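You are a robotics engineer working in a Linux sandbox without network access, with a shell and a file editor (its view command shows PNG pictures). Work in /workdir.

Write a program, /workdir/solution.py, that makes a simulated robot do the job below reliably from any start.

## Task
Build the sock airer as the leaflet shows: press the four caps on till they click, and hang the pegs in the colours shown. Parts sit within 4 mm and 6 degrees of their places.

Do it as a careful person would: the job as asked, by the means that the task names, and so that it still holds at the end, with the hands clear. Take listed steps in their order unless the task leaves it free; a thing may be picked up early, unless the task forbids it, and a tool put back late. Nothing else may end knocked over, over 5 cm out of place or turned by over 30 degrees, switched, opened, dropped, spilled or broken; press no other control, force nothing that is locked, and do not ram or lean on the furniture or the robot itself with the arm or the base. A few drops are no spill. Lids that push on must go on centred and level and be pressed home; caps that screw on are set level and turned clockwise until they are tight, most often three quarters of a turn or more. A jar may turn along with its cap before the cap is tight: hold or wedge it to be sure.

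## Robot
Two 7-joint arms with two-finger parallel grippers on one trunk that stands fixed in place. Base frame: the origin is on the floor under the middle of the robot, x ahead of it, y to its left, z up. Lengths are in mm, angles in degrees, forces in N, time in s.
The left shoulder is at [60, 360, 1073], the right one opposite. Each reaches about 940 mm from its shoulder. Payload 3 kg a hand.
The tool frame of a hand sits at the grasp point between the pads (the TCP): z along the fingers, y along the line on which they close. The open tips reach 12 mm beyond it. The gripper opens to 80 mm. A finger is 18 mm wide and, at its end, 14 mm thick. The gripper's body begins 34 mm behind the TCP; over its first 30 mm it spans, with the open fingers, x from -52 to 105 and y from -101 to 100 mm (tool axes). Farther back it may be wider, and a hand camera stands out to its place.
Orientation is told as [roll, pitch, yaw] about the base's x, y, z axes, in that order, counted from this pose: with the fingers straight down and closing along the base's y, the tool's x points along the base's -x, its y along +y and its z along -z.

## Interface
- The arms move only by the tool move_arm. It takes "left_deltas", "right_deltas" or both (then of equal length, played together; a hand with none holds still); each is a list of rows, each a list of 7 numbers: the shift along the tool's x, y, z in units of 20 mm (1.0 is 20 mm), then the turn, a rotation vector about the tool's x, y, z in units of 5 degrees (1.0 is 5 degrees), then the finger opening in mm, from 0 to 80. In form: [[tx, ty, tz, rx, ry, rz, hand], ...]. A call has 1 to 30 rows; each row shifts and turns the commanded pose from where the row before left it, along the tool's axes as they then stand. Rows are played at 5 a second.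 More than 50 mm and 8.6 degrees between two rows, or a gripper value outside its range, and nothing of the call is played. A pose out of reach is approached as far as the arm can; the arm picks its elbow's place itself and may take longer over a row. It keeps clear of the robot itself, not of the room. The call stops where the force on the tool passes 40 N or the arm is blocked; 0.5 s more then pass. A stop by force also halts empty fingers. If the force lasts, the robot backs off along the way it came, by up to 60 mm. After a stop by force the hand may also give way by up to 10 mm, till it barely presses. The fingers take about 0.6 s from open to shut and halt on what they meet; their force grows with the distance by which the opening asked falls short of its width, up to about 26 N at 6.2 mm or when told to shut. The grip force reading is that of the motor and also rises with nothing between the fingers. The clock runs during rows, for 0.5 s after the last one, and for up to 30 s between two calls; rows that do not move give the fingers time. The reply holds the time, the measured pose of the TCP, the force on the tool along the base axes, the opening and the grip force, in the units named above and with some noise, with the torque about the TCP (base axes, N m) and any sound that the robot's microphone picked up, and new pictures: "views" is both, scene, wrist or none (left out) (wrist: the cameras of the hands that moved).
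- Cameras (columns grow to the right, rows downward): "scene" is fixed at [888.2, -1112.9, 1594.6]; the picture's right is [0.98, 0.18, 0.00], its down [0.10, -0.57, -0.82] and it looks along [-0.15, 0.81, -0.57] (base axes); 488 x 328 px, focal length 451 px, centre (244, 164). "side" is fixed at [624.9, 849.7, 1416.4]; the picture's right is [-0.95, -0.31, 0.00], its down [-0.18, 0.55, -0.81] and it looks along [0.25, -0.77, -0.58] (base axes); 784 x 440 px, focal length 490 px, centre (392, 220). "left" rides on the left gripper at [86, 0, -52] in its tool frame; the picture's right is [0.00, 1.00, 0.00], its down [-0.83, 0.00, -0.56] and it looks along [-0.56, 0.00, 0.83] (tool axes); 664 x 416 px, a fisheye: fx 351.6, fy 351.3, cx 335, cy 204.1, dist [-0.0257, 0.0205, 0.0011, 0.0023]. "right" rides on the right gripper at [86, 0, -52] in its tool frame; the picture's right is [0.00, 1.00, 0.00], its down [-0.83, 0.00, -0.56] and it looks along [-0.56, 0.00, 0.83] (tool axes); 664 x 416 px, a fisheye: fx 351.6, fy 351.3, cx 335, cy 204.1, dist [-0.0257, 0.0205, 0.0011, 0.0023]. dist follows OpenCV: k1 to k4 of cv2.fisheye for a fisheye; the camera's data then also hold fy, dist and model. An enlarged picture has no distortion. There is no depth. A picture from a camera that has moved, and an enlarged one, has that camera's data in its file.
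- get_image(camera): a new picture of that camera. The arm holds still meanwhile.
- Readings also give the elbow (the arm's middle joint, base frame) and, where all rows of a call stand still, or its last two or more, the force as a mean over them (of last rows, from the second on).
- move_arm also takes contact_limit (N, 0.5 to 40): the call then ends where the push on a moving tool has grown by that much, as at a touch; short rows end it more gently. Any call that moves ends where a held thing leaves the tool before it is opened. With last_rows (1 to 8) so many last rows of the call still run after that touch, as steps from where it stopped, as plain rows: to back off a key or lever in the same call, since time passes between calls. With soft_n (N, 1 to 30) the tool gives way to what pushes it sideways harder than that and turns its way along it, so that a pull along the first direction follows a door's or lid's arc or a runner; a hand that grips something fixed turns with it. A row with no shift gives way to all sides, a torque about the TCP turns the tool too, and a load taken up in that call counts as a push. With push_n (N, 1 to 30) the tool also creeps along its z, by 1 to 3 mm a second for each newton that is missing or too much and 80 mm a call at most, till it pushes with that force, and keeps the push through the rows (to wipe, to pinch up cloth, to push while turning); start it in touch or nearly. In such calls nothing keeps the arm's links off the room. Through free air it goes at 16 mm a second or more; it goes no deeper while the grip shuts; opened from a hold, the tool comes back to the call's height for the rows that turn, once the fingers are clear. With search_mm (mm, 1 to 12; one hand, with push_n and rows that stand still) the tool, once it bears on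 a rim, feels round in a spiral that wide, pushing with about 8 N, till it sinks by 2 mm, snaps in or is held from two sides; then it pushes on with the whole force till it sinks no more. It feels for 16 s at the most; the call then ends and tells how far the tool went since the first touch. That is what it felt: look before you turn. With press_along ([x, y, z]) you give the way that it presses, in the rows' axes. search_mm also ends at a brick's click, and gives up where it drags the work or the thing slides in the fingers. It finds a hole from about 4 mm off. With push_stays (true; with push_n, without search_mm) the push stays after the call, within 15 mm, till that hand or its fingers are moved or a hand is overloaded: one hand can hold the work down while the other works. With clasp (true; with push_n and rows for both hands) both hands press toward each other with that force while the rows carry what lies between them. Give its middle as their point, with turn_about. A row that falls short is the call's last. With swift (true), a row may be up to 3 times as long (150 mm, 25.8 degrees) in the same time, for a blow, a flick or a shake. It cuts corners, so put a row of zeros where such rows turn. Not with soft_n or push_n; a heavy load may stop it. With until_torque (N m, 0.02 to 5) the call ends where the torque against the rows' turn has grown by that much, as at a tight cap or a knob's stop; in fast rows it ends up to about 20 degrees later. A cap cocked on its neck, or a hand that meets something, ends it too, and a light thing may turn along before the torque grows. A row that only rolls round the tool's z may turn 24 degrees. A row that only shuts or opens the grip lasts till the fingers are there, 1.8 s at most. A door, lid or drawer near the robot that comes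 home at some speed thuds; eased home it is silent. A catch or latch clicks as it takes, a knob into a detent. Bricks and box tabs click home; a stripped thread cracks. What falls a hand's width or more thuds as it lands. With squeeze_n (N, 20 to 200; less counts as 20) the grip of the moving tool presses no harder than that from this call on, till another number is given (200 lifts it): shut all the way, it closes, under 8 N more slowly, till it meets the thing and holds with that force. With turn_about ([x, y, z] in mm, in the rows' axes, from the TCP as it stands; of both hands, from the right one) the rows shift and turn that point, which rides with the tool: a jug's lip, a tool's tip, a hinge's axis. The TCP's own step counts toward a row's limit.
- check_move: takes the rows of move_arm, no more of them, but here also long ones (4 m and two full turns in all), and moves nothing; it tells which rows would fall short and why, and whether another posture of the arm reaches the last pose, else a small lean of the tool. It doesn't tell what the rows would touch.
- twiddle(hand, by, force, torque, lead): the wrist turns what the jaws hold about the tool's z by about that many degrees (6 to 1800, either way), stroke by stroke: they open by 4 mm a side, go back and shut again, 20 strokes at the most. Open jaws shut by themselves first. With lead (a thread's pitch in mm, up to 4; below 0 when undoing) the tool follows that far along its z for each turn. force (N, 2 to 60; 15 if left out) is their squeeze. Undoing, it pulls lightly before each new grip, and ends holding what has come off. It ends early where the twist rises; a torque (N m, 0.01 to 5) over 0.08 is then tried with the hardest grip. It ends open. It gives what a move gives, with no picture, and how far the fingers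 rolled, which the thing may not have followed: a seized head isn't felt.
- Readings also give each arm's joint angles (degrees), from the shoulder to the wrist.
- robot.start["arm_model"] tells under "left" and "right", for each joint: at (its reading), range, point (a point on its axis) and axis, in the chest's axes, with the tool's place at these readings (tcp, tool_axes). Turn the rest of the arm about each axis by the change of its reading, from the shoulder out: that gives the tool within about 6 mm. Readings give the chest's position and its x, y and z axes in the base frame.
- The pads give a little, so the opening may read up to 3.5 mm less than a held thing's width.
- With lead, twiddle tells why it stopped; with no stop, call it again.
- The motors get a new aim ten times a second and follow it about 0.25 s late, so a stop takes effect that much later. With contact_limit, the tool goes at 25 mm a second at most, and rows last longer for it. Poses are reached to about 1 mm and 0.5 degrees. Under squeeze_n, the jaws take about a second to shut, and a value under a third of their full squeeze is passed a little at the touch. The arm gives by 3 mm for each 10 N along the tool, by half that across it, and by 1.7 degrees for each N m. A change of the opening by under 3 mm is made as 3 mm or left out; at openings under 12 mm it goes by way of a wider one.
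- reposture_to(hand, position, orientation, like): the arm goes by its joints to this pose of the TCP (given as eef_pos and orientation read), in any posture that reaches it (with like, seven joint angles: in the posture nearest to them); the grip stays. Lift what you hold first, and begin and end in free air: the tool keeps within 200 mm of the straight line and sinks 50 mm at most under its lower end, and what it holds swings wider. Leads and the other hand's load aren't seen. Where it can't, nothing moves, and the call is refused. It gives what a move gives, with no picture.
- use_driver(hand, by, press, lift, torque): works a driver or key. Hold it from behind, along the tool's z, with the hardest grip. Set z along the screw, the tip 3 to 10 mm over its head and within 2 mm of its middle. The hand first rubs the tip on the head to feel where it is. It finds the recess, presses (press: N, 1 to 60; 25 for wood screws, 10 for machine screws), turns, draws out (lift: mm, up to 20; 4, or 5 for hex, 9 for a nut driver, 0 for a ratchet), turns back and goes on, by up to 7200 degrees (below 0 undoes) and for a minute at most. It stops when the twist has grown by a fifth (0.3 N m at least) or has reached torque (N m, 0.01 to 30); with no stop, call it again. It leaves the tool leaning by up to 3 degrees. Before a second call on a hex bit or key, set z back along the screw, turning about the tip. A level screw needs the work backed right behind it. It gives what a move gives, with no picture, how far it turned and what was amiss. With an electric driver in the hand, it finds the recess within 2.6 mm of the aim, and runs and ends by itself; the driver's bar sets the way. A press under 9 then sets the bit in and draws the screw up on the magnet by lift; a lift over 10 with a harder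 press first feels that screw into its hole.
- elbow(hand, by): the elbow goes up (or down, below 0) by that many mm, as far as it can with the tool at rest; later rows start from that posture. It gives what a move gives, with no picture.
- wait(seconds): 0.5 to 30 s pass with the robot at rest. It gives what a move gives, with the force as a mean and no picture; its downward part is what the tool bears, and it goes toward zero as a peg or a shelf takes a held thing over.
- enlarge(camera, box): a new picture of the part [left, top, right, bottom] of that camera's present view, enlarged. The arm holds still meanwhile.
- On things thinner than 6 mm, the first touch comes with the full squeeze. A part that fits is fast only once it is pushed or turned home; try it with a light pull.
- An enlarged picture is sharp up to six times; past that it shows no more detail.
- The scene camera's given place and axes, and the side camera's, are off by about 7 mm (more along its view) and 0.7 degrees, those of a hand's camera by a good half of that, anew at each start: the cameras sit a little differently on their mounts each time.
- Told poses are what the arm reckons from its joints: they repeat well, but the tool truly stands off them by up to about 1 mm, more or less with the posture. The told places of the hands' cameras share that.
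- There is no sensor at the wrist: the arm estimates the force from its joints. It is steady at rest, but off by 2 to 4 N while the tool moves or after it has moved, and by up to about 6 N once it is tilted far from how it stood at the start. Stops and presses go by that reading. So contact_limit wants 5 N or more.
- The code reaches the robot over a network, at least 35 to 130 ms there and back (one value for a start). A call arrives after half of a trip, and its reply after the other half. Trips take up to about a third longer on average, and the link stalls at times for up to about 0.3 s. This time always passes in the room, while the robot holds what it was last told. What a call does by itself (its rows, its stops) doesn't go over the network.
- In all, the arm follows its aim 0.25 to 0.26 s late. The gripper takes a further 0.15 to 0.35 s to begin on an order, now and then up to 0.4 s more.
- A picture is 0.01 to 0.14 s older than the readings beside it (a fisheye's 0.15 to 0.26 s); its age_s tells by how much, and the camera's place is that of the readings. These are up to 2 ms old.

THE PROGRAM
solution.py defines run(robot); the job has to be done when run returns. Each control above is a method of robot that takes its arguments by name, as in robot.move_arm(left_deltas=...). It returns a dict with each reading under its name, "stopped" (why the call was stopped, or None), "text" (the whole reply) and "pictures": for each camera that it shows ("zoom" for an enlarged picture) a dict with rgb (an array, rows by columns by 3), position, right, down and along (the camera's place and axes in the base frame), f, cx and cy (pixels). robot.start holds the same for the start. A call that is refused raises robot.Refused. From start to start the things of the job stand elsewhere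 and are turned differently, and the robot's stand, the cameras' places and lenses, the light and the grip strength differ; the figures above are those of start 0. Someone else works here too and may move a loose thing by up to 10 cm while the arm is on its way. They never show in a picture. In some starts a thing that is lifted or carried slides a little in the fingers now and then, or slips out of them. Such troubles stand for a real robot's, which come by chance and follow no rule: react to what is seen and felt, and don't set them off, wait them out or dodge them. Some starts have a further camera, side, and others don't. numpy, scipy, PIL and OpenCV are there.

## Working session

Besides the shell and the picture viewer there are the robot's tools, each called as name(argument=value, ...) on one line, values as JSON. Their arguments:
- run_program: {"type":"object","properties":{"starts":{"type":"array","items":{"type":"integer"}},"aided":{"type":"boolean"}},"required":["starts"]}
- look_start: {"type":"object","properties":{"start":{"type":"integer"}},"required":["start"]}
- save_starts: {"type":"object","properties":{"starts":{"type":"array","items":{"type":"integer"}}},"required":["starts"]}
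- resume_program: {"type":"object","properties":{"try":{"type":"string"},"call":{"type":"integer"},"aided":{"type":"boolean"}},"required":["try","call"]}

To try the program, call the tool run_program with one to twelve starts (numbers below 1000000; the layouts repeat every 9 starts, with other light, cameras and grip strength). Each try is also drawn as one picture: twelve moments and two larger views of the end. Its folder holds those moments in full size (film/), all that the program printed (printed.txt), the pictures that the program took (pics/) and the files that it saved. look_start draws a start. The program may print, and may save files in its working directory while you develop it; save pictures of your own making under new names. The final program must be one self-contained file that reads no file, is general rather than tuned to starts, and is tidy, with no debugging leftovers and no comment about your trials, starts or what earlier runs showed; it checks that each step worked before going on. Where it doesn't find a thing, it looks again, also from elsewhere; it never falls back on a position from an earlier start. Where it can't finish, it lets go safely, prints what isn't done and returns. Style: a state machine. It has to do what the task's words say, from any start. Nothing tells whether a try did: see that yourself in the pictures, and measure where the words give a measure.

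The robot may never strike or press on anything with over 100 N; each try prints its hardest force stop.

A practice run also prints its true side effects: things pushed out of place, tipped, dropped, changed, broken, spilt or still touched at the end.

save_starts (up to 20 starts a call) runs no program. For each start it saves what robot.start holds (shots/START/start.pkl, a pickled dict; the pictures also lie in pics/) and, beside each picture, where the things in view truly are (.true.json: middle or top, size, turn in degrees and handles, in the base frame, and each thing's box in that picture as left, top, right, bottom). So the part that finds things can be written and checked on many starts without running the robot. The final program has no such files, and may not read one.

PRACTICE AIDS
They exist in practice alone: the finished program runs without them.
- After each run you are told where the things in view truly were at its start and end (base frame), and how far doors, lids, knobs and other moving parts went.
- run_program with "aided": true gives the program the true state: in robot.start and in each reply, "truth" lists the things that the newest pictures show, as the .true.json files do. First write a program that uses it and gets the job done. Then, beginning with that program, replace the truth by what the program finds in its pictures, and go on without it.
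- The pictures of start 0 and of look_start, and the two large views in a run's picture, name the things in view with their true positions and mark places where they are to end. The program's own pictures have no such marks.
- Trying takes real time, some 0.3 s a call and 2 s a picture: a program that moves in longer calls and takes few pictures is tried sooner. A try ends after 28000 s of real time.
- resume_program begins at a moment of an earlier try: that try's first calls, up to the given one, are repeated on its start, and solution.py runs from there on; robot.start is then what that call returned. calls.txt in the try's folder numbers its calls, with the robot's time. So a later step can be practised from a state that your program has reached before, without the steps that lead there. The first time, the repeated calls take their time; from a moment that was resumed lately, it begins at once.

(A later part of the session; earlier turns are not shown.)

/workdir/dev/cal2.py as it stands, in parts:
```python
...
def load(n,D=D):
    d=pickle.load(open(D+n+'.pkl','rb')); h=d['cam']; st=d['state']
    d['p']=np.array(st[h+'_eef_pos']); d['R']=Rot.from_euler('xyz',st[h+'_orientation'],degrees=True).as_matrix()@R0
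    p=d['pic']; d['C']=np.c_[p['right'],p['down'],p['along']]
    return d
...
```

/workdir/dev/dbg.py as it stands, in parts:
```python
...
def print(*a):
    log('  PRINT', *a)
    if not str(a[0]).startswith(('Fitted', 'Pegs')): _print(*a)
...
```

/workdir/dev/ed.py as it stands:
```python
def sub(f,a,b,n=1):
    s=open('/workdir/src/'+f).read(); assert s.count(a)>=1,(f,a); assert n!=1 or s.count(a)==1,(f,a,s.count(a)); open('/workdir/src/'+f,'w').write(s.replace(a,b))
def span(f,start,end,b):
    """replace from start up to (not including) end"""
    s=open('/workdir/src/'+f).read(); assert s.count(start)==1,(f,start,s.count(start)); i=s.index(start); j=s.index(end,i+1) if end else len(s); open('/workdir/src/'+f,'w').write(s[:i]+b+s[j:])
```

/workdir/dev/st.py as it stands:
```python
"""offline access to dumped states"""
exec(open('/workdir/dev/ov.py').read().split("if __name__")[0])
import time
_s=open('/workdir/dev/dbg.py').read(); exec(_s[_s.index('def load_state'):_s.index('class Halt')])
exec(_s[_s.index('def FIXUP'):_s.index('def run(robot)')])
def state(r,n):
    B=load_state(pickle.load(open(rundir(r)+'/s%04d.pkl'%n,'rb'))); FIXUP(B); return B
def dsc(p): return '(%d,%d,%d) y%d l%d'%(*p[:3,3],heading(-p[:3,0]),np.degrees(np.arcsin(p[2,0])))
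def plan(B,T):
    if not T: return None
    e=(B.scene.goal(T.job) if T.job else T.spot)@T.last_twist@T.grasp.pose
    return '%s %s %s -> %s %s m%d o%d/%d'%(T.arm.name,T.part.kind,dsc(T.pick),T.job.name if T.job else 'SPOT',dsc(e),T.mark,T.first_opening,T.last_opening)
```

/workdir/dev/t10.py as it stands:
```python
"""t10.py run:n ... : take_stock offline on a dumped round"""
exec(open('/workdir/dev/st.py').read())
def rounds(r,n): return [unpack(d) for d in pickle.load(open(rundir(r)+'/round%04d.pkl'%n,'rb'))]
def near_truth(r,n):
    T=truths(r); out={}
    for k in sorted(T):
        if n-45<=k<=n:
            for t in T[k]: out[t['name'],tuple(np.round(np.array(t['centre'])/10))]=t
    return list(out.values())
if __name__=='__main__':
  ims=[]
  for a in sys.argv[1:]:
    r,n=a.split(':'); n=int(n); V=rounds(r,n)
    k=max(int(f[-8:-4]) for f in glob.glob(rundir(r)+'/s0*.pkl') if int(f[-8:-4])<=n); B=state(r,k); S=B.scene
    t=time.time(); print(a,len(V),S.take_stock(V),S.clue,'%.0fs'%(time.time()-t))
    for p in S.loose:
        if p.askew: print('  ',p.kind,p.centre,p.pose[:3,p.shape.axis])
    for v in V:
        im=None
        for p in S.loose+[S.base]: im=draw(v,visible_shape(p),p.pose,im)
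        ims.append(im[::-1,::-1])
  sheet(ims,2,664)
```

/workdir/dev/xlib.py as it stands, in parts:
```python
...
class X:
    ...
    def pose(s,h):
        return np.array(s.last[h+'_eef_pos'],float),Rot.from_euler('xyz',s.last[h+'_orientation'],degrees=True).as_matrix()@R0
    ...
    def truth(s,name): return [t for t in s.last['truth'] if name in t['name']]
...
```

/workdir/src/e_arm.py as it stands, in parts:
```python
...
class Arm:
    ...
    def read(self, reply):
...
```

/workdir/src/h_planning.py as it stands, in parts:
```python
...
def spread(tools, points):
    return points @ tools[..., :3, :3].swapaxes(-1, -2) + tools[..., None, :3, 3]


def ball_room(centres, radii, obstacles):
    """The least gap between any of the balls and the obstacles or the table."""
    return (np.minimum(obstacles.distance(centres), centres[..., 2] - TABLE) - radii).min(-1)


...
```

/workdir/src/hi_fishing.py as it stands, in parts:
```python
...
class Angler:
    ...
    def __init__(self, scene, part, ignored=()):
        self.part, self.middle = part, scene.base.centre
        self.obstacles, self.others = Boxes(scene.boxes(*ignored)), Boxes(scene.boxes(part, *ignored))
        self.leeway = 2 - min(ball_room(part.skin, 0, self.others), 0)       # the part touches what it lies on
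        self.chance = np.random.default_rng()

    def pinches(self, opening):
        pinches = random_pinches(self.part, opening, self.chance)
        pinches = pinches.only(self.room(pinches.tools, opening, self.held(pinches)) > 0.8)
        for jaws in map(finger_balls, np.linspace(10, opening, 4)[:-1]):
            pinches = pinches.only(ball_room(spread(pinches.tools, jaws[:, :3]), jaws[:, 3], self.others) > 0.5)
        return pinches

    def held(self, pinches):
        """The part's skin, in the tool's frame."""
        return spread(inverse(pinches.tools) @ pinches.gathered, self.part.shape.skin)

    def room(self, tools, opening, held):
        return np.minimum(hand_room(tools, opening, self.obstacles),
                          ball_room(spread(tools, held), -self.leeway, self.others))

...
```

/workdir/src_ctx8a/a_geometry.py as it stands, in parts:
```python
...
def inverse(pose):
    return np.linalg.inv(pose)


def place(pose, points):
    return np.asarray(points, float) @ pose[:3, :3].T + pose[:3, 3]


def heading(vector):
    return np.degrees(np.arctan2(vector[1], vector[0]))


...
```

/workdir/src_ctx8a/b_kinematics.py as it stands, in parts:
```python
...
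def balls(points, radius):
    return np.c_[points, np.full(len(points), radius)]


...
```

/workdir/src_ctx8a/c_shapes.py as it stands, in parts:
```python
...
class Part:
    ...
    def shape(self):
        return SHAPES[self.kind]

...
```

```bash
cd /workdir; cat src/f_finding.py; cat dev/t21.py
```

```text
# --------------------------------------------------------------------------
# Finding the parts on the table
# --------------------------------------------------------------------------

CELL = 2.5
MAP_CORNER = np.array([470.0, -720.0])
MAP_SIZE = (264, 576)
MAP_CELLS = MAP_CORNER + CELL * np.moveaxis(np.indices(MAP_SIZE), 0, -1)
FLAT = (10, 10, 0.01, 0.01, 0.01, 6)       # the freedom of a part that lies on the table
FREE = (10, 10, 10, 8, 8, 8)
ACROSS = (5, 5, 1.5, 2, 2, 4)              # in a camera's axes
UPRIGHT = (10, 10, 0.01, 0.01, 0.01, 0.01)
LEANING = (10, 10, 0.01, 1, 1, 0.01)       # a peg has play in the block


def cells_of(points):
    """The map's row and column under each point."""
    cells = np.rint((np.asarray(points)[..., :2] - MAP_CORNER) / CELL).astype(int)
    return tuple(np.moveaxis(np.clip(cells, 0, np.subtract(MAP_SIZE, 1)), -1, 0))


class Sight:
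    """A view's tones, and how far it sees before the hand or a known thing is in the way."""

    def __init__(self, view, blockers):
        self.view, self.tone = view, view.tone_image(0.7)
        self.pixels = np.dstack(np.meshgrid(*[np.arange(1, n, 3) for n in view.size]))
        self.rays = view.rays(self.pixels)
        self.range = self.range_to(view.hand + list(blockers))

    def range_to(self, boxes):
        hits = Boxes(boxes).first_hit(self.view.eye, self.rays.reshape(-1, 3), 1.5)
        return hits.reshape(self.rays.shape[:2]).astype(np.float32)

    def at(self, image, pixels):
        """The nearest values in an image of any scale."""
        columns, rows = np.moveaxis(np.clip((pixels + 0.5) / self.view.size, 0, 0.9999), -1, 0)
        return image[(rows * image.shape[0]).astype(int), (columns * image.shape[1]).astype(int)]

    def sees(self, points, pixels):
        in_front = np.linalg.norm(points - self.view.eye, axis=-1) < self.at(self.range, pixels) + 2
        return in_front & self.view.frames(pixels, 1)

    def weight(self, points, pixels):
        """How much this view's word counts at these points."""
        offsets = self.view.eye - points
        return self.sees(points, pixels) * (400 * np.maximum(offsets[..., 2], 0) / np.sum(offsets ** 2, axis=-1)) ** 3


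class TableMap:
    """The table as seen from straight above, put together from several views."""

    def __init__(self, views, blockers=()):
        self.views, self.blockers = views, list(blockers)
        self.sights = [Sight(view, blockers) for view in views]
        self.levels = {}
        self.seen = self.weight() > 1e-3
        self.bare = opened(self.seen & (self.colour("table", TABLE) > 0.3), 9)
        if not self.bare.any():
            raise Trouble("the table is not in view")
        _, labels = cv2.connectedComponents(opened(self.bare | ~self.seen, 5))
        self.bare &= labels == np.bincount(labels[self.bare > 0]).argmax()
        self.table = cv2.fillConvexPoly(np.zeros(MAP_SIZE, np.uint8), cv2.convexHull(cv2.findNonZero(self.bare)), 1)

    def level(self, z):
        """For each view, the tones on this level and how much they count."""
        if z not in self.levels:
            points = np.dstack([MAP_CELLS, np.full(MAP_SIZE, z)])
            self.levels[z] = []
            for sight in self.sights:
                pixels = sight.view.pixels(points)
                tone, weight = sight.view.sample(pixels, sight.tone), sight.weight(points, pixels)
                self.levels[z].append((tone, weight.astype(np.float32)))
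        return self.levels[z]

    def weight(self, z=TABLE):
        return sum(weight for _, weight in self.level(z))

    def colour(self, name, z):
        return sum(likeness(tone, name) * weight for tone, weight in self.level(z)) / (self.weight(z) + 1e-9)

    def guesses(self, kind, colour, resting, count):
        """The poses at which the part's footprint best covers its colour."""
        corners = place(resting, SHAPES[kind].corners)
        standing = kind == "peg" and resting[2, 2] > 0.9
        level = TABLE + (corners[:, 2].max() - 8 if standing else min(corners[:, 2].max() * 0.6, 10))
        picture = self.colour(colour, round(level)).astype(np.float32)
        reach = int(np.linalg.norm(corners[:, :2], axis=1).max() / CELL) + 7
        is_round = kind in ("cap", "peg") and abs(resting[2, 2]) > 0.9
        yaws = [0] if is_round else np.arange(-90, 90, min(30, 180 / round(reach / 1.4)))
        scores = []
        for yaw in yaws:
            hull = cv2.convexHull(np.rint(16 * (corners @ turn(UP, yaw).T / CELL + reach)[:, 1::-1]).astype(np.int32))
            inside = cv2.fillConvexPoly(np.zeros((2 * reach + 1,) * 2, np.uint8), hull, 1, shift=4)
            away, depth = (cv2.distanceTransform(mask, cv2.DIST_L2, 3) for mask in (1 - inside, inside))
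            core, fringe = depth > 1.2, (away > 1.5) & (away < 4.5)
            scores.append(cv2.filter2D(picture, -1, core / core.sum() - fringe / fringe.sum(), borderType=0))
        best, which = np.max(scores, axis=0) * self.table, np.argmax(scores, axis=0)
        peaks = np.argwhere((best == cv2.dilate(best, np.ones((9, 9), np.uint8))) & (best > 0.2))
        peaks = sorted(map(tuple, peaks), key=lambda cell: -best[cell])[:count]
        ends = (0,) if is_round or kind in ("base", "rail", "bar") else (0, 180)
        return [flat_pose(*MAP_CELLS[cell], TABLE, yaws[which[cell]] + end) @ resting for cell in peaks for end in ends]

    def sight_weights(self, part):
        """How well each view shows the part."""
        return np.array([sight.weight(part.skin, sight.view.pixels(part.skin)).mean() for sight in self.sights])

    def examine(self, part, reach=7.0):
        """Fits the part in the views that show it well, and marks how sure it is, from 0 to 1."""
        weights = np.sqrt(self.sight_weights(part))
        chosen = [k for k in np.argsort(-weights)[:2] if weights[k] >= 0.4 * weights.max()]
        fits = [refit(part, self.views[k], reach, self.blockers) for k in chosen]
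        marks = [(fit.support + coverage(self.views[k], visible_shape(part), fit.pose, part.colour, self.blockers)) / 2
                 for k, fit in zip(chosen, fits)]
        weights = weights[chosen] * [fit.seen for fit in fits] + 1e-9
        part.pose = fits[int(np.argmax(marks * weights))].pose
        return np.average(marks, weights=weights)

    def find(self, kind, colour, count, resting):
        """Parts of this kind with their marks; false ones may be among them."""
        parts = [Part(kind, colour, guess) for guess in self.guesses(kind, colour, resting, count + 4)]
        return [(part, self.examine(part)) for part in parts]

    def cloud(self, colour, known):
        """The points in space that have this colour in every view that shows them, known parts aside."""
        cells, heights = MAP_CELLS[::2, ::2][self.table[::2, ::2] > 0], TABLE + np.arange(4, 240, 6)
        points = np.c_[np.repeat(cells, len(heights), axis=0), np.tile(heights, len(cells))]
        votes = np.zeros(len(points), int)
        inner = cv2.erode(self.table, np.ones((9, 9), np.uint8), borderValue=0)
        for sight in self.sights:
            pixels = sight.view.pixels(points)
            alike = cv2.dilate(opened(likeness(sight.tone, colour) > 0.3, 3), np.ones((3, 3), np.uint8))
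            on_table = sight.view.on_level(sight.pixels, TABLE)
            telling = inner[cells_of(on_table)] & (sight.range_to(known) > 2e3)
            seen = sight.sees(points, pixels)
            keep = (sight.at(alike, pixels) > 0) | ~seen
            points, votes = points[keep], (votes + (seen & sight.at(telling, pixels)))[keep]
        return points[votes >= 2]

    def free_guesses(self, kind, points):
        """Poses of a part along the line that runs through most of these points."""
        if len(points) < 5:
            return []
        shape, chance = SHAPES[kind], np.random.default_rng(0)
        points = chance.permutation(points)[:1500]
        starts, ends = chance.choice(points, (2, 600))
        ways, offsets = unit(ends - starts), points - ((starts + ends) / 2)[:, None]
        along = np.einsum("kna,ka->kn", offsets, ways)
        within = (np.sum(offsets ** 2, axis=2) - along ** 2 < (shape.width / 2 + 3) ** 2) & (np.abs(along) < shape.length / 2)
        inliers = points[within[np.argmax(within.sum(1) * np.any(ways, axis=1))]]
        if len(inliers) < 5:
            return []
        centre = inliers.mean(0)
        way = np.linalg.svd(inliers - centre, full_matrices=False)[2][0]
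        along = (points - centre) @ way
        along = along[np.sum((points - centre) ** 2, axis=1) - along ** 2 < (shape.width / 2 + 3) ** 2]
        low, high = np.percentile(along[np.abs(along) < shape.length], (1, 99))
        middles = {round(at / 8) * 8 for at in (low + shape.length / 2, (low + high) / 2, high - shape.length / 2)}
        lying = RESTING[kind][kind in ("cap", "peg")][:3, :3]
        level = turn(UP, heading(way)) @ turn(Y, angle_between(way, UP) - 90)
        spins = ([turn(X, roll) for roll in (0, -35, 35, 90)] if kind in ("rail", "bar") else
                 [turn(UP, end) @ turn(X, roll) for end in (0, 180) for roll in ((0, 45) if kind == "leg" else (0,))])
        return [pose_of(centre + middle * way, level @ spin @ lying) @ pose_of(-shape.centre)
                for middle in middles for spin in spins]

    def examine_in_space(self, part):
        """Fits the part in its best views at once, which tells its height too, and marks it."""
        weights = self.sight_weights(part)
        views = [self.views[k] for k in np.argsort(-weights)[:4] if weights[k] > 0.05 * weights.max()]
        if len(views) < 2:
            return 0.0 if part.askew else self.examine(part)
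        shape = visible_shape(part)
        part.pose = fit_shape([(view, shape) for view in views], part.colour, part.pose, FREE if part.askew else FLAT, 10,
                              blockers=self.blockers).pose
        fits = [fit_shape([(view, shape)], part.colour, part.pose, (0.5, 0.5, 0.5, 0.2, 0.2, 0.2), 1.5,
                          blockers=self.blockers) for view in views]
        marks = [fit.support + coverage(view, shape, part.pose, part.colour, self.blockers) for view, fit in zip(views, fits)]
        return np.average(marks, weights=[fit.seen + 1e-9 for fit in fits]) / 2

    def is_gone(self, part):
        """Whether the bare table shows where the part was."""
        bare, total = 0.0, 1e-3
        for sight in self.sights:
            pixels = sight.view.pixels(part.core)
            weights = sight.weight(part.core, pixels)
            bare, total = bare + weights @ likeness(sight.at(sight.tone, pixels), "table"), total + weights.sum()
        return bare / total > 0.45

    def ground(self):
        """How far each cell is from the table's edge or the leaflet, and boxes round the leaflet."""
        light = sum(tone[..., 2] * weight for tone, weight in self.level(TABLE)) > 0
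        _, labels = cv2.connectedComponents(opened(self.table & self.seen & ~self.bare, 17))
        walls = []
        for label in np.flatnonzero(np.bincount(labels[light], minlength=1)[1:] * CELL ** 2 > 12000) + 1:
            cells = MAP_CELLS[labels == label]
            for y in np.arange(cells[:, 1].min(), cells[:, 1].max(), 50):
                xs = cells[np.abs(cells[:, 1] - y - 25) <= 25, 0]
                walls.append(box((xs.min(), xs.max() + 100), (y, y + 50), (TABLE, TABLE + LEAFLET_HEIGHT)))
        to_walls = Boxes(walls).distance(np.dstack([MAP_CELLS, np.full(MAP_SIZE, TABLE + 50)]))
        return np.clip(to_walls, 0, CELL * cv2.distanceTransform(self.table, cv2.DIST_L2, 5)), walls


def opened(mask, size):
    return cv2.morphologyEx(mask.astype(np.uint8), cv2.MORPH_OPEN, np.ones((size, size), np.uint8))


def commonest_tone(view):
    """The tone that most of the table has in this view."""
    points = grid(np.arange(600, 960, 8), np.arange(-550, 550, 8), (TABLE,))
    pixels = view.pixels(points)
    found = tones(view.sample(pixels[view.frames(pixels) & ~Boxes(view.hand).hide(view.eye, points, 2)]))
    tone = np.median(found, axis=0)
    for _ in range(3):
        tone = np.median(found[np.linalg.norm(found[:, :2] - tone[:2], axis=1) < 0.15], axis=0)
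    return tone


def visible_shape(part):
    return PEG_ABOVE_BLOCK if part.in_block else part.shape


def refit(part, view, reach, blockers=()):
    """Fits a loose part in one view, near where it is thought to be."""
    sights = [(view, visible_shape(part))]
    if part.askew:
        return fit_shape(sights, part.colour, part.pose, ACROSS, reach, view.pose[:3, :3], blockers=blockers)
    if part.in_block:
        head = (PEG_NECK + PEG_LENGTH) / 2 * UP
        fit = fit_shape(sights, part.colour, part.pose, LEANING, reach, pivot=place(part.pose, head), blockers=blockers)
        return replace(fit, pose=shifted(part.pose, place(fit.pose, head) - place(part.pose, head)))
    slack = UPRIGHT if part.kind == "cap" and abs(part.pose[2, 2]) > 0.9 else FLAT
    lengthwise = turn(UP, heading(part.pose[:3, part.shape.axis]))
    return fit_shape(sights, part.colour, part.pose, slack, reach, lengthwise, blockers=blockers)


def refit_closely(part, view, blockers):
    """Fits a part before it is grasped, and tries the poses that are easily mistaken for its own."""
    as_known, poses = refit(part, view, 7, blockers), []
    if part.kind == "cap":
        foot = part.centre - CAP_HEIGHT / 2 * UP
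        poses = [flat_pose(*foot, yaw) @ resting
                 for resting, yaws in zip(RESTING["cap"], ([0], range(0, 360, 30), [0])) for yaw in yaws]
    elif part.kind != "peg" and as_known.ends < 0.5:
        poses = [shifted(as_known.pose, by * as_known.pose[:3, part.shape.axis]) for by in range(-105, 110, 14)]

    def merit(fit):
        return fit.seen * (fit.support - 0.6)

    best = max([refit(replace(part, pose=pose), view, 5, blockers) for pose in poses], key=merit, default=as_known)
    return best if merit(best) > merit(as_known) + 4 and best.good(0.7) else as_known


def overlap(a, b):
    """The larger share of either part that lies in the other."""
    return max(np.mean(Boxes(p.boxes).distance(q.core) < 2.5) for p, q in ((a, b), (b, a)))


def block_round(pegs):
    """The peg block, as a box round the pegs that stand in it."""
    centre, size, yaw = cv2.minAreaRect(np.array([peg.pose[:2, 3] for peg in pegs], np.float32))
    half = np.r_[np.array(size) / 2 + BLOCK_MARGIN, BLOCK_HEIGHT / 2]
    return [(flat_pose(*centre, TABLE + BLOCK_HEIGHT / 2, yaw), half)]


# --------------------------------------------------------------------------
# Reading the leaflet
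# --------------------------------------------------------------------------

def plan_windows(view):
    """Windows round the teal patches on paper, the largest first: one is the plan from above."""
    tone = view.tone_image()
    paper = likeness(tone, "white") > 0.3
    _, _, stats, _ = cv2.connectedComponentsWithStats(opened(likeness(tone, "teal") > 0.5, 3))
    windows = []
    for left, top, width, height, area in sorted(stats[1:], key=lambda row: -row[4]):
        middle, half = np.array([left + width / 2, top + height / 2]), 0.85 * max(width, height) + 8
        low, high = np.maximum(middle - half, 0).astype(int), np.minimum(middle + half, view.size).astype(int)
        if area > 80 and paper[low[1]:high[1], low[0]:high[0]].mean() > 0.3:
            windows.append((*low, *high))
    return windows[:3]


def read_plan(view):
    """Each bar's peg colours from left to right, if this view shows the plan; else None."""
    tone = view.tone_image(1.5)
    inked = opened(tone[..., 2] < np.percentile(tone[..., 2], 85) - 0.35, 7)
    _, labels = cv2.connectedComponents(inked)
    label = labels[view.size[1] // 2, view.size[0] // 2]
    if not label:
        return None
    pixels = np.argwhere(labels == label)[::5, ::-1].astype(np.float32)
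    rays = view.rays(pixels)
    up_and_left = np.c_[np.arcsin(rays[:, 2]), np.arctan2(rays[:, 1], rays[:, 0])]
    signs = grid((1, -1), (1, -1))
    corners = pixels[np.argmax(up_and_left / up_and_left.std(0) @ signs.T, axis=0)]
    onto = cv2.getPerspectiveTransform((signs * (TRAY_HALF - 3)).astype(np.float32), corners)

    def colour_at(x, y):
        spots = cv2.perspectiveTransform(ring(4, 0, (x, y), 8)[None, :, :2], onto)[0]
        found = np.median(view.sample(spots, tone), axis=0)
        return max(COLOURS, key=lambda name: likeness(found, name))

    rows = {row: [colour_at(x, y) for y in PEG_HOLES] for row, x in ROWS.items()}
    has_caps = all(colour_at(x, y) == "teal" for x, y in signs * (SOCKET_X, SOCKET_Y))
    return rows if has_caps and set(rows["far"] + rows["near"]) <= set(PEG_COLOURS) else None

"""t21.py kind npegs count seed region : offline rescue planning, with the remedies applied to the model"""
exec(open('/workdir/dev/st.py').read())
import builtins
kind=sys.argv[1]; rng=np.random.default_rng(int(sys.argv[4])); region=sys.argv[5]
for case in range(int(sys.argv[3])):
    B=state('025_103',493); S=B.scene; S.move_base(SITE); base=S.base.pose; B.stale=False
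    npegs=int(rng.integers(0,8)) if sys.argv[2]=='r' else int(sys.argv[2]); nfit=12+npegs if kind=='peg' else 8+npegs%4
    for k,j in enumerate(S.jobs): j.part=Part(j.kind,j.colour,base@j.seat) if k<nfit else None; j.done=k<nfit
    job=S.next_job; S.loose=[]
    for a in B.arms: a.pose=a.parking; a.joints=a.kinematics.solve([a.pose])[0][0]
    while True:
        if region=='tray': part=Part(kind,job.colour,base@flat_pose(rng.uniform(-90,90),rng.uniform(-145,145),6.1,rng.uniform(0,360))@RESTING[kind][1],True)
        else: part=Part(kind,job.colour,base@flat_pose(rng.uniform(-90,190),rng.uniform(-210,210),0.1,rng.uniform(0,360))@RESTING[kind][1])
        c=place(part.pose,part.shape.corners); loc=place(inverse(base),c)
        if Boxes(S.boxes()).distance(c).min()>-.5 and (region!='tray' or (np.abs(loc[:,:2])<TRAY_HALF).all()): break
    S.loose=[part]; out=['%s n%d (%d,%d) y%d:'%(kind,npegs,*place(inverse(base),part.centre)[:2],heading(part.pose[:3,2]))]; t=time.time(); st=State.CHOOSE
    try:
        for _ in range(40):
            st=getattr(B,st.name.lower())()
            if st is State.MOVE_BASE: out.append('haul(%d,%d,%d)'%(*B.haul.site[:2,3],heading(B.haul.site[:3,0]))); S.move_base(B.haul.site); st=State.CHOOSE
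            elif st in (State.REACH,State.FISH):
                T=B.transfer
                if T.job: out.append('DIRECT'); break
                out.append(('fish%d/o%d'%(len(T.way_out),T.first_opening) if st is State.FISH else 'lay')+('' if T.part is part else 'HUNG')+T.arm.name[0]+'(%d,%d)'%tuple(T.spot[:2,3]))
                T.part.pose,T.part.askew=T.spot,False; st=State.CHOOSE
            elif st is State.GIVE_UP: out.append('GIVE_UP'); break
    except Trouble as e: out.append('TROUBLE %s'%e)
    print(*out,'%.0fs'%(time.time()-t),flush=True)
```

```bash
cd /workdir/dev; cat st.py t12.py; python3 - <<'E'
exec(open('/workdir/dev/st.py').read())
B=state('028_8',789); S=B.scene
print([(p[:3,3],heading(p[:3,0]),h) for p,h in S.block])
for p in S.loose: print(p.kind,p.colour,p.centre,p.pose[:3,2],p.askew)
import pickle
f=open('/workdir/runs/028_start8/truth.pkl','rb')
T=[]
try:
    while True: T.append(pickle.load(f))
except EOFError: pass
for n,t,tr in T:
    if n in (785,787,789): print(n,[(x['name'],x['centre'],x.get('size'),x.get('turn')) for x in tr if 'peg' in x['name'] or 'block' in x['name']])
E
python3 t12.py 028_8:789:4,5,6
```

```text
"""offline access to dumped states"""
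exec(open('/workdir/dev/ov.py').read().split("if __name__")[0])
import time
_s=open('/workdir/dev/dbg.py').read(); exec(_s[_s.index('def load_state'):_s.index('class Halt')])
exec(_s[_s.index('def FIXUP'):_s.index('def run(robot)')])
def state(r,n):
    B=load_state(pickle.load(open(rundir(r)+'/s%04d.pkl'%n,'rb'))); FIXUP(B); return B
def dsc(p): return '(%d,%d,%d) y%d l%d'%(*p[:3,3],heading(-p[:3,0]),np.degrees(np.arcsin(p[2,0])))
def plan(B,T):
    if not T: return None
    e=(B.scene.goal(T.job) if T.job else T.spot)@T.last_twist@T.grasp.pose
    return '%s %s %s -> %s %s m%d o%d/%d'%(T.arm.name,T.part.kind,dsc(T.pick),T.job.name if T.job else 'SPOT',dsc(e),T.mark,T.first_opening,T.last_opening)
"""t12.py run:n:k,k ... : raw views"""
exec(open('/workdir/dev/t10.py').read().split("if __name__")[0])
ims=[]
for a in sys.argv[1:]:
    r,n,ks=a.split(':'); V=rounds(r,int(n))
    for k in ks.split(','): ims.append(V[int(k)].rgb[::-1,::-1,::-1].astype(np.uint8))
sheet(ims,2,664)
[(array([ 812.42, -261.7 ,  756.  ]), np.float64(7.33007764816284), array([52.04, 95.71, 16.  ]))]
peg yellow [ 779.81 -196.87  786.  ] [0. 0. 1.] False
peg blue [ 750.81 -267.53  748.21] [0.06 1.   0.06] False
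peg yellow [746.18   1.06 755.24] [0.41 0.91 0.04] True
785 [('wooden peg bar', [616.0, 10.0, 938.0], [282.0, 26.0, 12.0], None), ('wooden peg bar', [762.0, 8.0, 938.0], [282.0, 26.0, 12.0], None), ('red dolly peg', [617.0, 34.0, 917.0], [20.0, 20.0, 83.0], None), ('red dolly peg', [617.0, 85.0, 917.0], [20.0, 20.0, 83.0], None), ('yellow dolly peg', [780.0, -197.0, 786.0], [20.0, 20.0, 83.0], None), ('yellow dolly peg', [747.0, 2.0, 754.0], [20.0, 20.0, 83.0], None), ('purple dolly peg', [762.0, 82.0, 917.0], [20.0, 20.0, 83.0], None), ('purple dolly peg', [762.0, 32.0, 917.0], [20.0, 20.0, 83.0], None), ('blue dolly peg', [761.0, -68.0, 917.0], [20.0, 20.0, 83.0], None)]
787 [('wooden peg bar', [616.0, 10.0, 938.0], [282.0, 26.0, 12.0], None), ('wooden peg bar', [762.0, 8.0, 938.0], [282.0, 26.0, 12.0], None), ('red dolly peg', [617.0, 34.0, 917.0], [20.0, 20.0, 83.0], None), ('red dolly peg', [617.0, 85.0, 917.0], [20.0, 20.0, 83.0], None), ('yellow dolly peg', [780.0, -197.0, 786.0], [20.0, 20.0, 83.0], None), ('yellow dolly peg', [747.0, 2.0, 754.0], [20.0, 20.0, 83.0], None), ('purple dolly peg', [762.0, 82.0, 917.0], [20.0, 20.0, 83.0], None), ('purple dolly peg', [762.0, 32.0, 917.0], [20.0, 20.0, 83.0], None), ('blue dolly peg', [761.0, -68.0, 917.0], [20.0, 20.0, 83.0], None)]
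789 [('wooden peg bar', [616.0, 10.0, 938.0], [282.0, 26.0, 12.0], None), ('wooden peg bar', [762.0, 8.0, 938.0], [282.0, 26.0, 12.0], None), ('red dolly peg', [617.0, 34.0, 917.0], [20.0, 20.0, 83.0], None), ('red dolly peg', [617.0, 85.0, 917.0], [20.0, 20.0, 83.0], None), ('yellow dolly peg', [780.0, -197.0, 786.0], [20.0, 20.0, 83.0], None), ('yellow dolly peg', [747.0, 2.0, 754.0], [20.0, 20.0, 83.0], None), ('purple dolly peg', [762.0, 82.0, 917.0], [20.0, 20.0, 83.0], None), ('purple dolly peg', [762.0, 32.0, 917.0], [20.0, 20.0, 83.0], None), ('blue dolly peg', [761.0, -68.0, 917.0], [20.0, 20.0, 83.0], None)]
```

View /workdir/view/a.png

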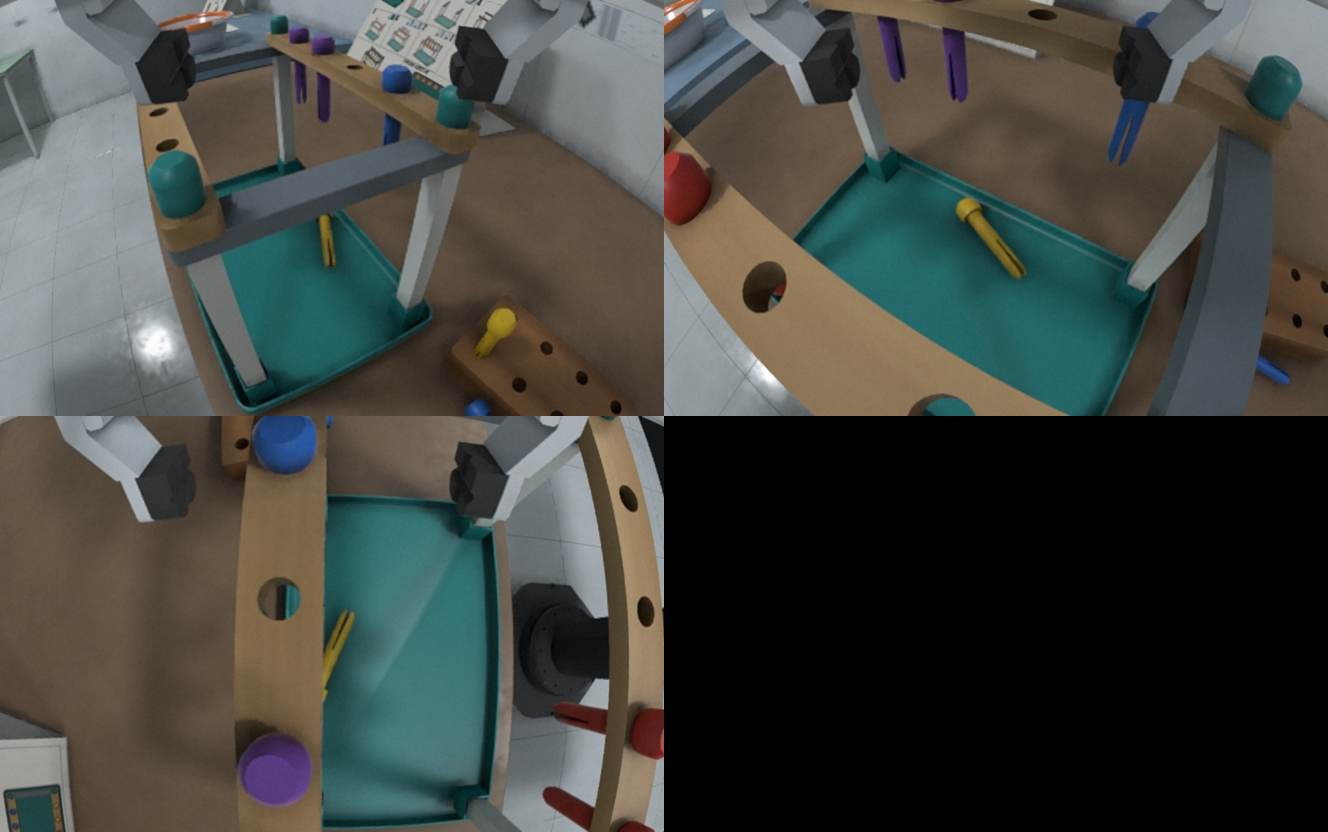

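```bash
cd /workdir; cp -r src src_ctx9a; cat dev/ed.py; cat src/hh_hauling.py; cd dev; python3 - <<'E'
from ed import *
sub('hi_fishing','''        self.leeway = 2 - min(ball_room(part.skin, 0, self.others), 0)       # the part touches what it lies on
''','''        self.bulk = np.vstack([balls(points, min(ball_room(place(part.pose, points), 0, self.others), radius) - 2)
                               for points, radius in ((part.shape.skin, 0), (part.shape.core, 5.5))])
''')
sub('hi_fishing','''        """The part's skin, in the tool's frame."""
        return spread(inverse(pinches.tools) @ pinches.gathered, self.part.shape.skin)''','''        """The part's bulk, in the tool's frame."""
        return spread(inverse(pinches.tools) @ pinches.gathered, self.bulk[:, :3])''')
sub('hi_fishing','''ball_room(spread(tools, held), -self.leeway, self.others))''','''ball_room(spread(tools, held), self.bulk[:, 3], self.others))''')
E
(python3 t21.py peg r 12 1 tray > /tmp/a.log &  python3 t21.py peg r 12 2 tray > /tmp/b.log; wait); cat /tmp/a.log /tmp/b.log
```

```text
< truncated: earlier output is in /tmp/bash_jobs.1000/e9597c7d84db/stdout >
(UP, share * angle))


def swung(pose, angle, side):
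    pivot = pose_of(side * SWING_RADIUS * Y)
    return pose @ pivot @ flat_pose(0, 0, 0, angle) @ inverse(pivot)


class Hauler:
    """Plans the base's ways; a way is a list of the places where it stops."""

    def __init__(self, scene, arms):
        self.scene, self.arms = scene, arms

    def way_home(self):
        """To the site; an airer is swung square first, and then shifted sideways."""
        base = self.scene.base.pose
        yaw = heading(base[:3, 0])
        if not self.scene.fitted:
            return [SITE] if np.abs(base - SITE)[:2, 3].max() > 14 or abs(yaw) > 6 else []
        way = [swung(base, -yaw, np.sign(yaw))] if abs(yaw) > 8 else []
        return way + [SITE] * int(abs([base, *way][-1][1, 3] - SITE[1, 3]) > 25)

    def ways_aside(self):
        """The clear ways to other places for the airer, each with what it costs."""
        base = self.scene.base.pose
        if abs(heading(base[:3, 0])) > 8:
            return []
        shifts = [[shifted(SITE, y * Y)] for y in range(-350, 351, 70) if abs(SITE[1, 3] + y - base[1, 3]) > 45]
        swings = [way + [swung([base, *way][-1], 90 * side, side)] for way in [[]] + shifts for side in (1, -1)]
        return [(len(way) + np.dot(apart(way[-1], SITE), (1 / 300, 1 / 45)) + len(self.parts_in(way, 0)), way)
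                for way in shifts + swings if self.is_clear(way)]

    def sweep(self, way, margin=12):
        stops = [self.scene.base.pose, *way]
        return [(raised(slid(start, end, share), 20), np.r_[TRAY_HALF + margin, 20])
                for start, end in zip(stops, way) for share in np.linspace(0, 1, 7)]

    def parts_in(self, way, margin=12):
        """The loose parts that the base would run into, the long bars last."""
        sweep = Boxes(self.sweep(way, margin))
        parts = [part for part in self.scene.loose if sweep.distance(part.skin).min() < 0 and not self.scene.rides(part)]
        return sorted(parts, key=lambda part: part.kind == "bar")

    def is_clear(self, way):
        hx, hy = TRAY_HALF
        rims = spread(np.array([pose for pose, _ in self.sweep(way)]), along_loop(rounded(hx, hy, 11, 0), 20)[0])
        return Boxes(self.scene.block).distance(rims).min() > 12 and self.scene.ground[cells_of(rims)].min() > 0

    def can_go_and_return(self, way):
        stops = [self.scene.base.pose, *way]
        for start, end in [*zip(stops, way), *zip(way, stops)]:
            with self.scene.airer_at(start):
                if not self.haul(end):
                    return False
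        return True

    def haul(self, site):
        """The best way to take hold for the slide to the site, or None."""
        scene, base = self.scene, self.scene.base.pose
        change = inverse(base) @ site
        way, angle = change[:3, 3], heading(change[:3, 0])
        if not all(job.done for job in scene.jobs if job.kind == "bar"):
            hauls = rim_hauls(way) if abs(angle) < 45 or not scene.fitted else []
        elif abs(angle) > 8:
            hauls = spanner_hauls(angle)
        else:
            hauls, site = rail_hauls(way), pose_of(site[:3, 3], base[:3, :3])
        choices = []
        for arm, haul in itertools.product(self.arms, hauls):
            first, postures = rate(arm, [base @ haul.clear], haul.opening, Boxes(scene.boxes()), 60)
            last, _ = rate(arm, [site @ haul.clear], haul.opening, Boxes(scene.boxes(*scene.airer)), 60)
            mark = first[0] + last[0] - seconds_between(postures[0], arm.joints)
            for share in np.linspace(0, 1, 5):
                if mark > UNFIT / 2:
                    postures, margins = arm.kinematics.solve([slid(base, site, share) @ haul.bearing], postures, 12)
                    mark += UNFIT * (margins[0] < 0)
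            choices.append((mark, replace(haul, arm=arm, site=site)))
        mark, haul = max(choices, key=lambda choice: choice[0], default=(UNFIT, None))
        return haul if mark > UNFIT / 2 else None
Still running in the background as job /tmp/bash_jobs.1000/e9597c7d84db (pid 7947).Traceback (most recent call last):
  File "<stdin>", line 2, in <module>
  File "/workdir/dev/ed.py", line 2, in sub
    s=open('/workdir/src/'+f).read(); assert s.count(a)>=1,(f,a); assert n!=1 or s.count(a)==1,(f,a,s.count(a)); open('/workdir/src/'+f,'w').write(s.replace(a,b))
      ~~~~^^^^^^^^^^^^^^^^^^^
FileNotFoundError: [Errno 2] No such file or directory: '/workdir/src/hi_fishing'
```

```bash
kill -- -7947; cd /workdir/dev; cat ed.py; cat /tmp/a.log /tmp/b.log; python3 - <<'E'
from ed import *
sub('hi_fishing.py','''        self.leeway = 2 - min(ball_room(part.skin, 0, self.others), 0)       # the part touches what it lies on
''','''        self.bulk = np.vstack([balls(points, min(ball_room(place(part.pose, points), 0, self.others), radius) - 2)
                               for points, radius in ((part.shape.skin, 0), (part.shape.core, 5.5))])
''')
sub('hi_fishing.py','''        """The part's skin, in the tool's frame."""
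        return spread(inverse(pinches.tools) @ pinches.gathered, self.part.shape.skin)''','''        """The part's bulk, in the tool's frame."""
        return spread(inverse(pinches.tools) @ pinches.gathered, self.bulk[:, :3])''')
sub('hi_fishing.py','''ball_room(spread(tools, held), -self.leeway, self.others))''','''ball_room(spread(tools, held), self.bulk[:, 3], self.others))''')
E
head -60 ../src/hh_hauling.py; nproc; echo $OMP_NUM_THREADS
```

```text
def sub(f,a,b,n=1):
    s=open('/workdir/src/'+f).read(); assert s.count(a)>=1,(f,a); assert n!=1 or s.count(a)==1,(f,a,s.count(a)); open('/workdir/src/'+f,'w').write(s.replace(a,b))
def span(f,start,end,b):
    """replace from start up to (not including) end"""
    s=open('/workdir/src/'+f).read(); assert s.count(start)==1,(f,start,s.count(start)); i=s.index(start); j=s.index(end,i+1) if end else len(s); open('/workdir/src/'+f,'w').write(s[:i]+b+s[j:])
peg n3 (-33,-22) y117: fish17/o80r(686,-208) DIRECT 6s
peg n4 (-16,14) y-170: fish28/o44l(665,203) DIRECT 9s
peg n6 (6,-49) y103: layHUNGr(630,-203) layHUNGr(700,-203) fish31/o44r(700,-343) DIRECT 58s
peg n6 (-35,-13) y-131: fish27/o80l(686,208) DIRECT 19s
peg n3 (-53,-69) y90: fish22/o44r(630,-203) DIRECT 4s
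peg n3 (-39,-4) y173: fish21/o44r(665,-203) DIRECT 6s
peg n5 (40,12) y-80: haul(688,213,0) haul(768,133,-89) layHUNGl(806,434) layHUNGr(686,-208) layHUNGl(665,448) fish30/o44r(700,-308) haul(688,212,0) haul(688,3,0) DIRECT 138s
peg n7 (-69,35) y99: layHUNGr(630,-203) fish15/o80l(686,386) DIRECT 24s
peg n2 (63,27) y-86: haul(688,73,0) haul(768,-6,-89) fish33/o80r(686,-208) haul(688,72,0) haul(688,3,0) DIRECT 164s
peg n4 (33,83) y-111: TROUBLE no hand can fetch the red peg 81s
peg n6 (-36,91) y-146: layHUNGr(630,-203) fish21/o44l(686,208) DIRECT 30s
peg n2 (18,66) y-112: haul(688,213,0) fish31/o80l(700,448) haul(688,3,0) DIRECT 76s
peg n7 (-40,45) y22: layHUNGr(630,-203) fish21/o44l(686,386) DIRECT 41s
peg n0 (-63,-19) y60: fish15/o80l(701,336) DIRECT 5s
peg n7 (-19,-90) y-55: layHUNGr(630,-203) layHUNGr(700,-203) fish27/o44r(686,-421) DIRECT 42s
peg n3 (34,-113) y-142: fish21/o44r(686,-208) DIRECT 5s
peg n7 (25,-27) y5: layHUNGr(630,-203) fish53/o80r(686,-421) DIRECT 24s
peg n1 (16,105) y-22: TROUBLE no hand can fetch the purple peg 36s
peg n3 (20,95) y0: TROUBLE no hand can fetch the blue peg 49s
peg n7 (34,-46) y8: haul(688,73,0) haul(768,-6,-89) layHUNGr(686,-208) fish23/o44r(700,-308) haul(688,72,0) haul(688,3,0) DIRECT 231s


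# --------------------------------------------------------------------------
# Sliding the base along the table
# --------------------------------------------------------------------------

HOOK_GAP = 8.0           # between the fingers and the rim that they are to draw
SPANNER_BITE = 61.0      # how far the open fingers turn astride a bar before they bear on it
SWING_RADIUS = 80.0      # the airer is turned on a curve, which keeps its corners on the table


@dataclass
class Haul:
    """A way to slide the base: the tool in its frame, before and while it bears on it."""
    clear: np.ndarray
    bearing: np.ndarray
    opening: float = 80.0
    shuts: bool = False
    arm: Arm = None
    site: np.ndarray = None


def rim_hauls(way):
    """The open fingers draw the base by the inside of a rim."""
    side = 90 * round(heading(way) / 90)
    reach = np.abs(direction(side)[:2]) @ TRAY_HALF - 3 - HOOK_GAP - FINGER_HALF
    tools = [flat_pose(0, 0, 0, side) @ pose_of((reach, 0, TRAY_FLOOR + tip_reach(lean) + 0.5), axes)
             for lean in (0, 10, 20, 30) for axes in (hand_axes(0, lean), hand_axes(180, -lean))]
    return [Haul(tool, shifted(tool, (HOOK_GAP + 2) * direction(side))) for tool in tools]


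def rail_hauls(way):
    """The hand pushes the airer sideways by the rear rail, which it holds down so that nothing tips."""
    rail = (0, -np.sign(way[1]) * SOCKET_Y, TRAY_FLOOR + LEG_SHOULDER + SLAT / 2 + 9)
    tools = [pose_of(rail, hand_axes(yaw, lean)) for yaw in (0, 180) for lean in (0, 12, -12)]
    return [Haul(tool, tool, 44.0, shuts=True) for tool in tools]


def spanner_hauls(angle):
    """The open fingers turn the airer by a bar, as a spanner would."""
    bite, height = np.sign(angle) * SPANNER_BITE, TRAY_FLOOR + LEG_SHOULDER + 1.5 * SLAT + 3
    return [Haul(*(pose_of((x, 0, height), hand_axes(yaw + share * bite)) for share in (0.65, 1)))
            for x in ROWS.values() for yaw in (90, -90)]


def slid(start, end, share):
    """A pose on the arc from one place of the base to another."""
    change = inverse(start) @ end
    angle = heading(change[:3, 0])
    chord = change[:3, 3] * share * np.sinc(share * angle / 360) / np.sinc(angle / 360)
    return start @ pose_of(turn(UP, (share - 1) * angle / 2) @ chord, turn(UP, share * angle))


def swung(pose, angle, side):
    pivot = pose_of(side * SWING_RADIUS * Y)
    return pose @ pivot @ flat_pose(0, 0, 0, angle) @ inverse(pivot)


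class Hauler:
    """Plans the base's ways; a way is a list of the places where it stops."""
2
```

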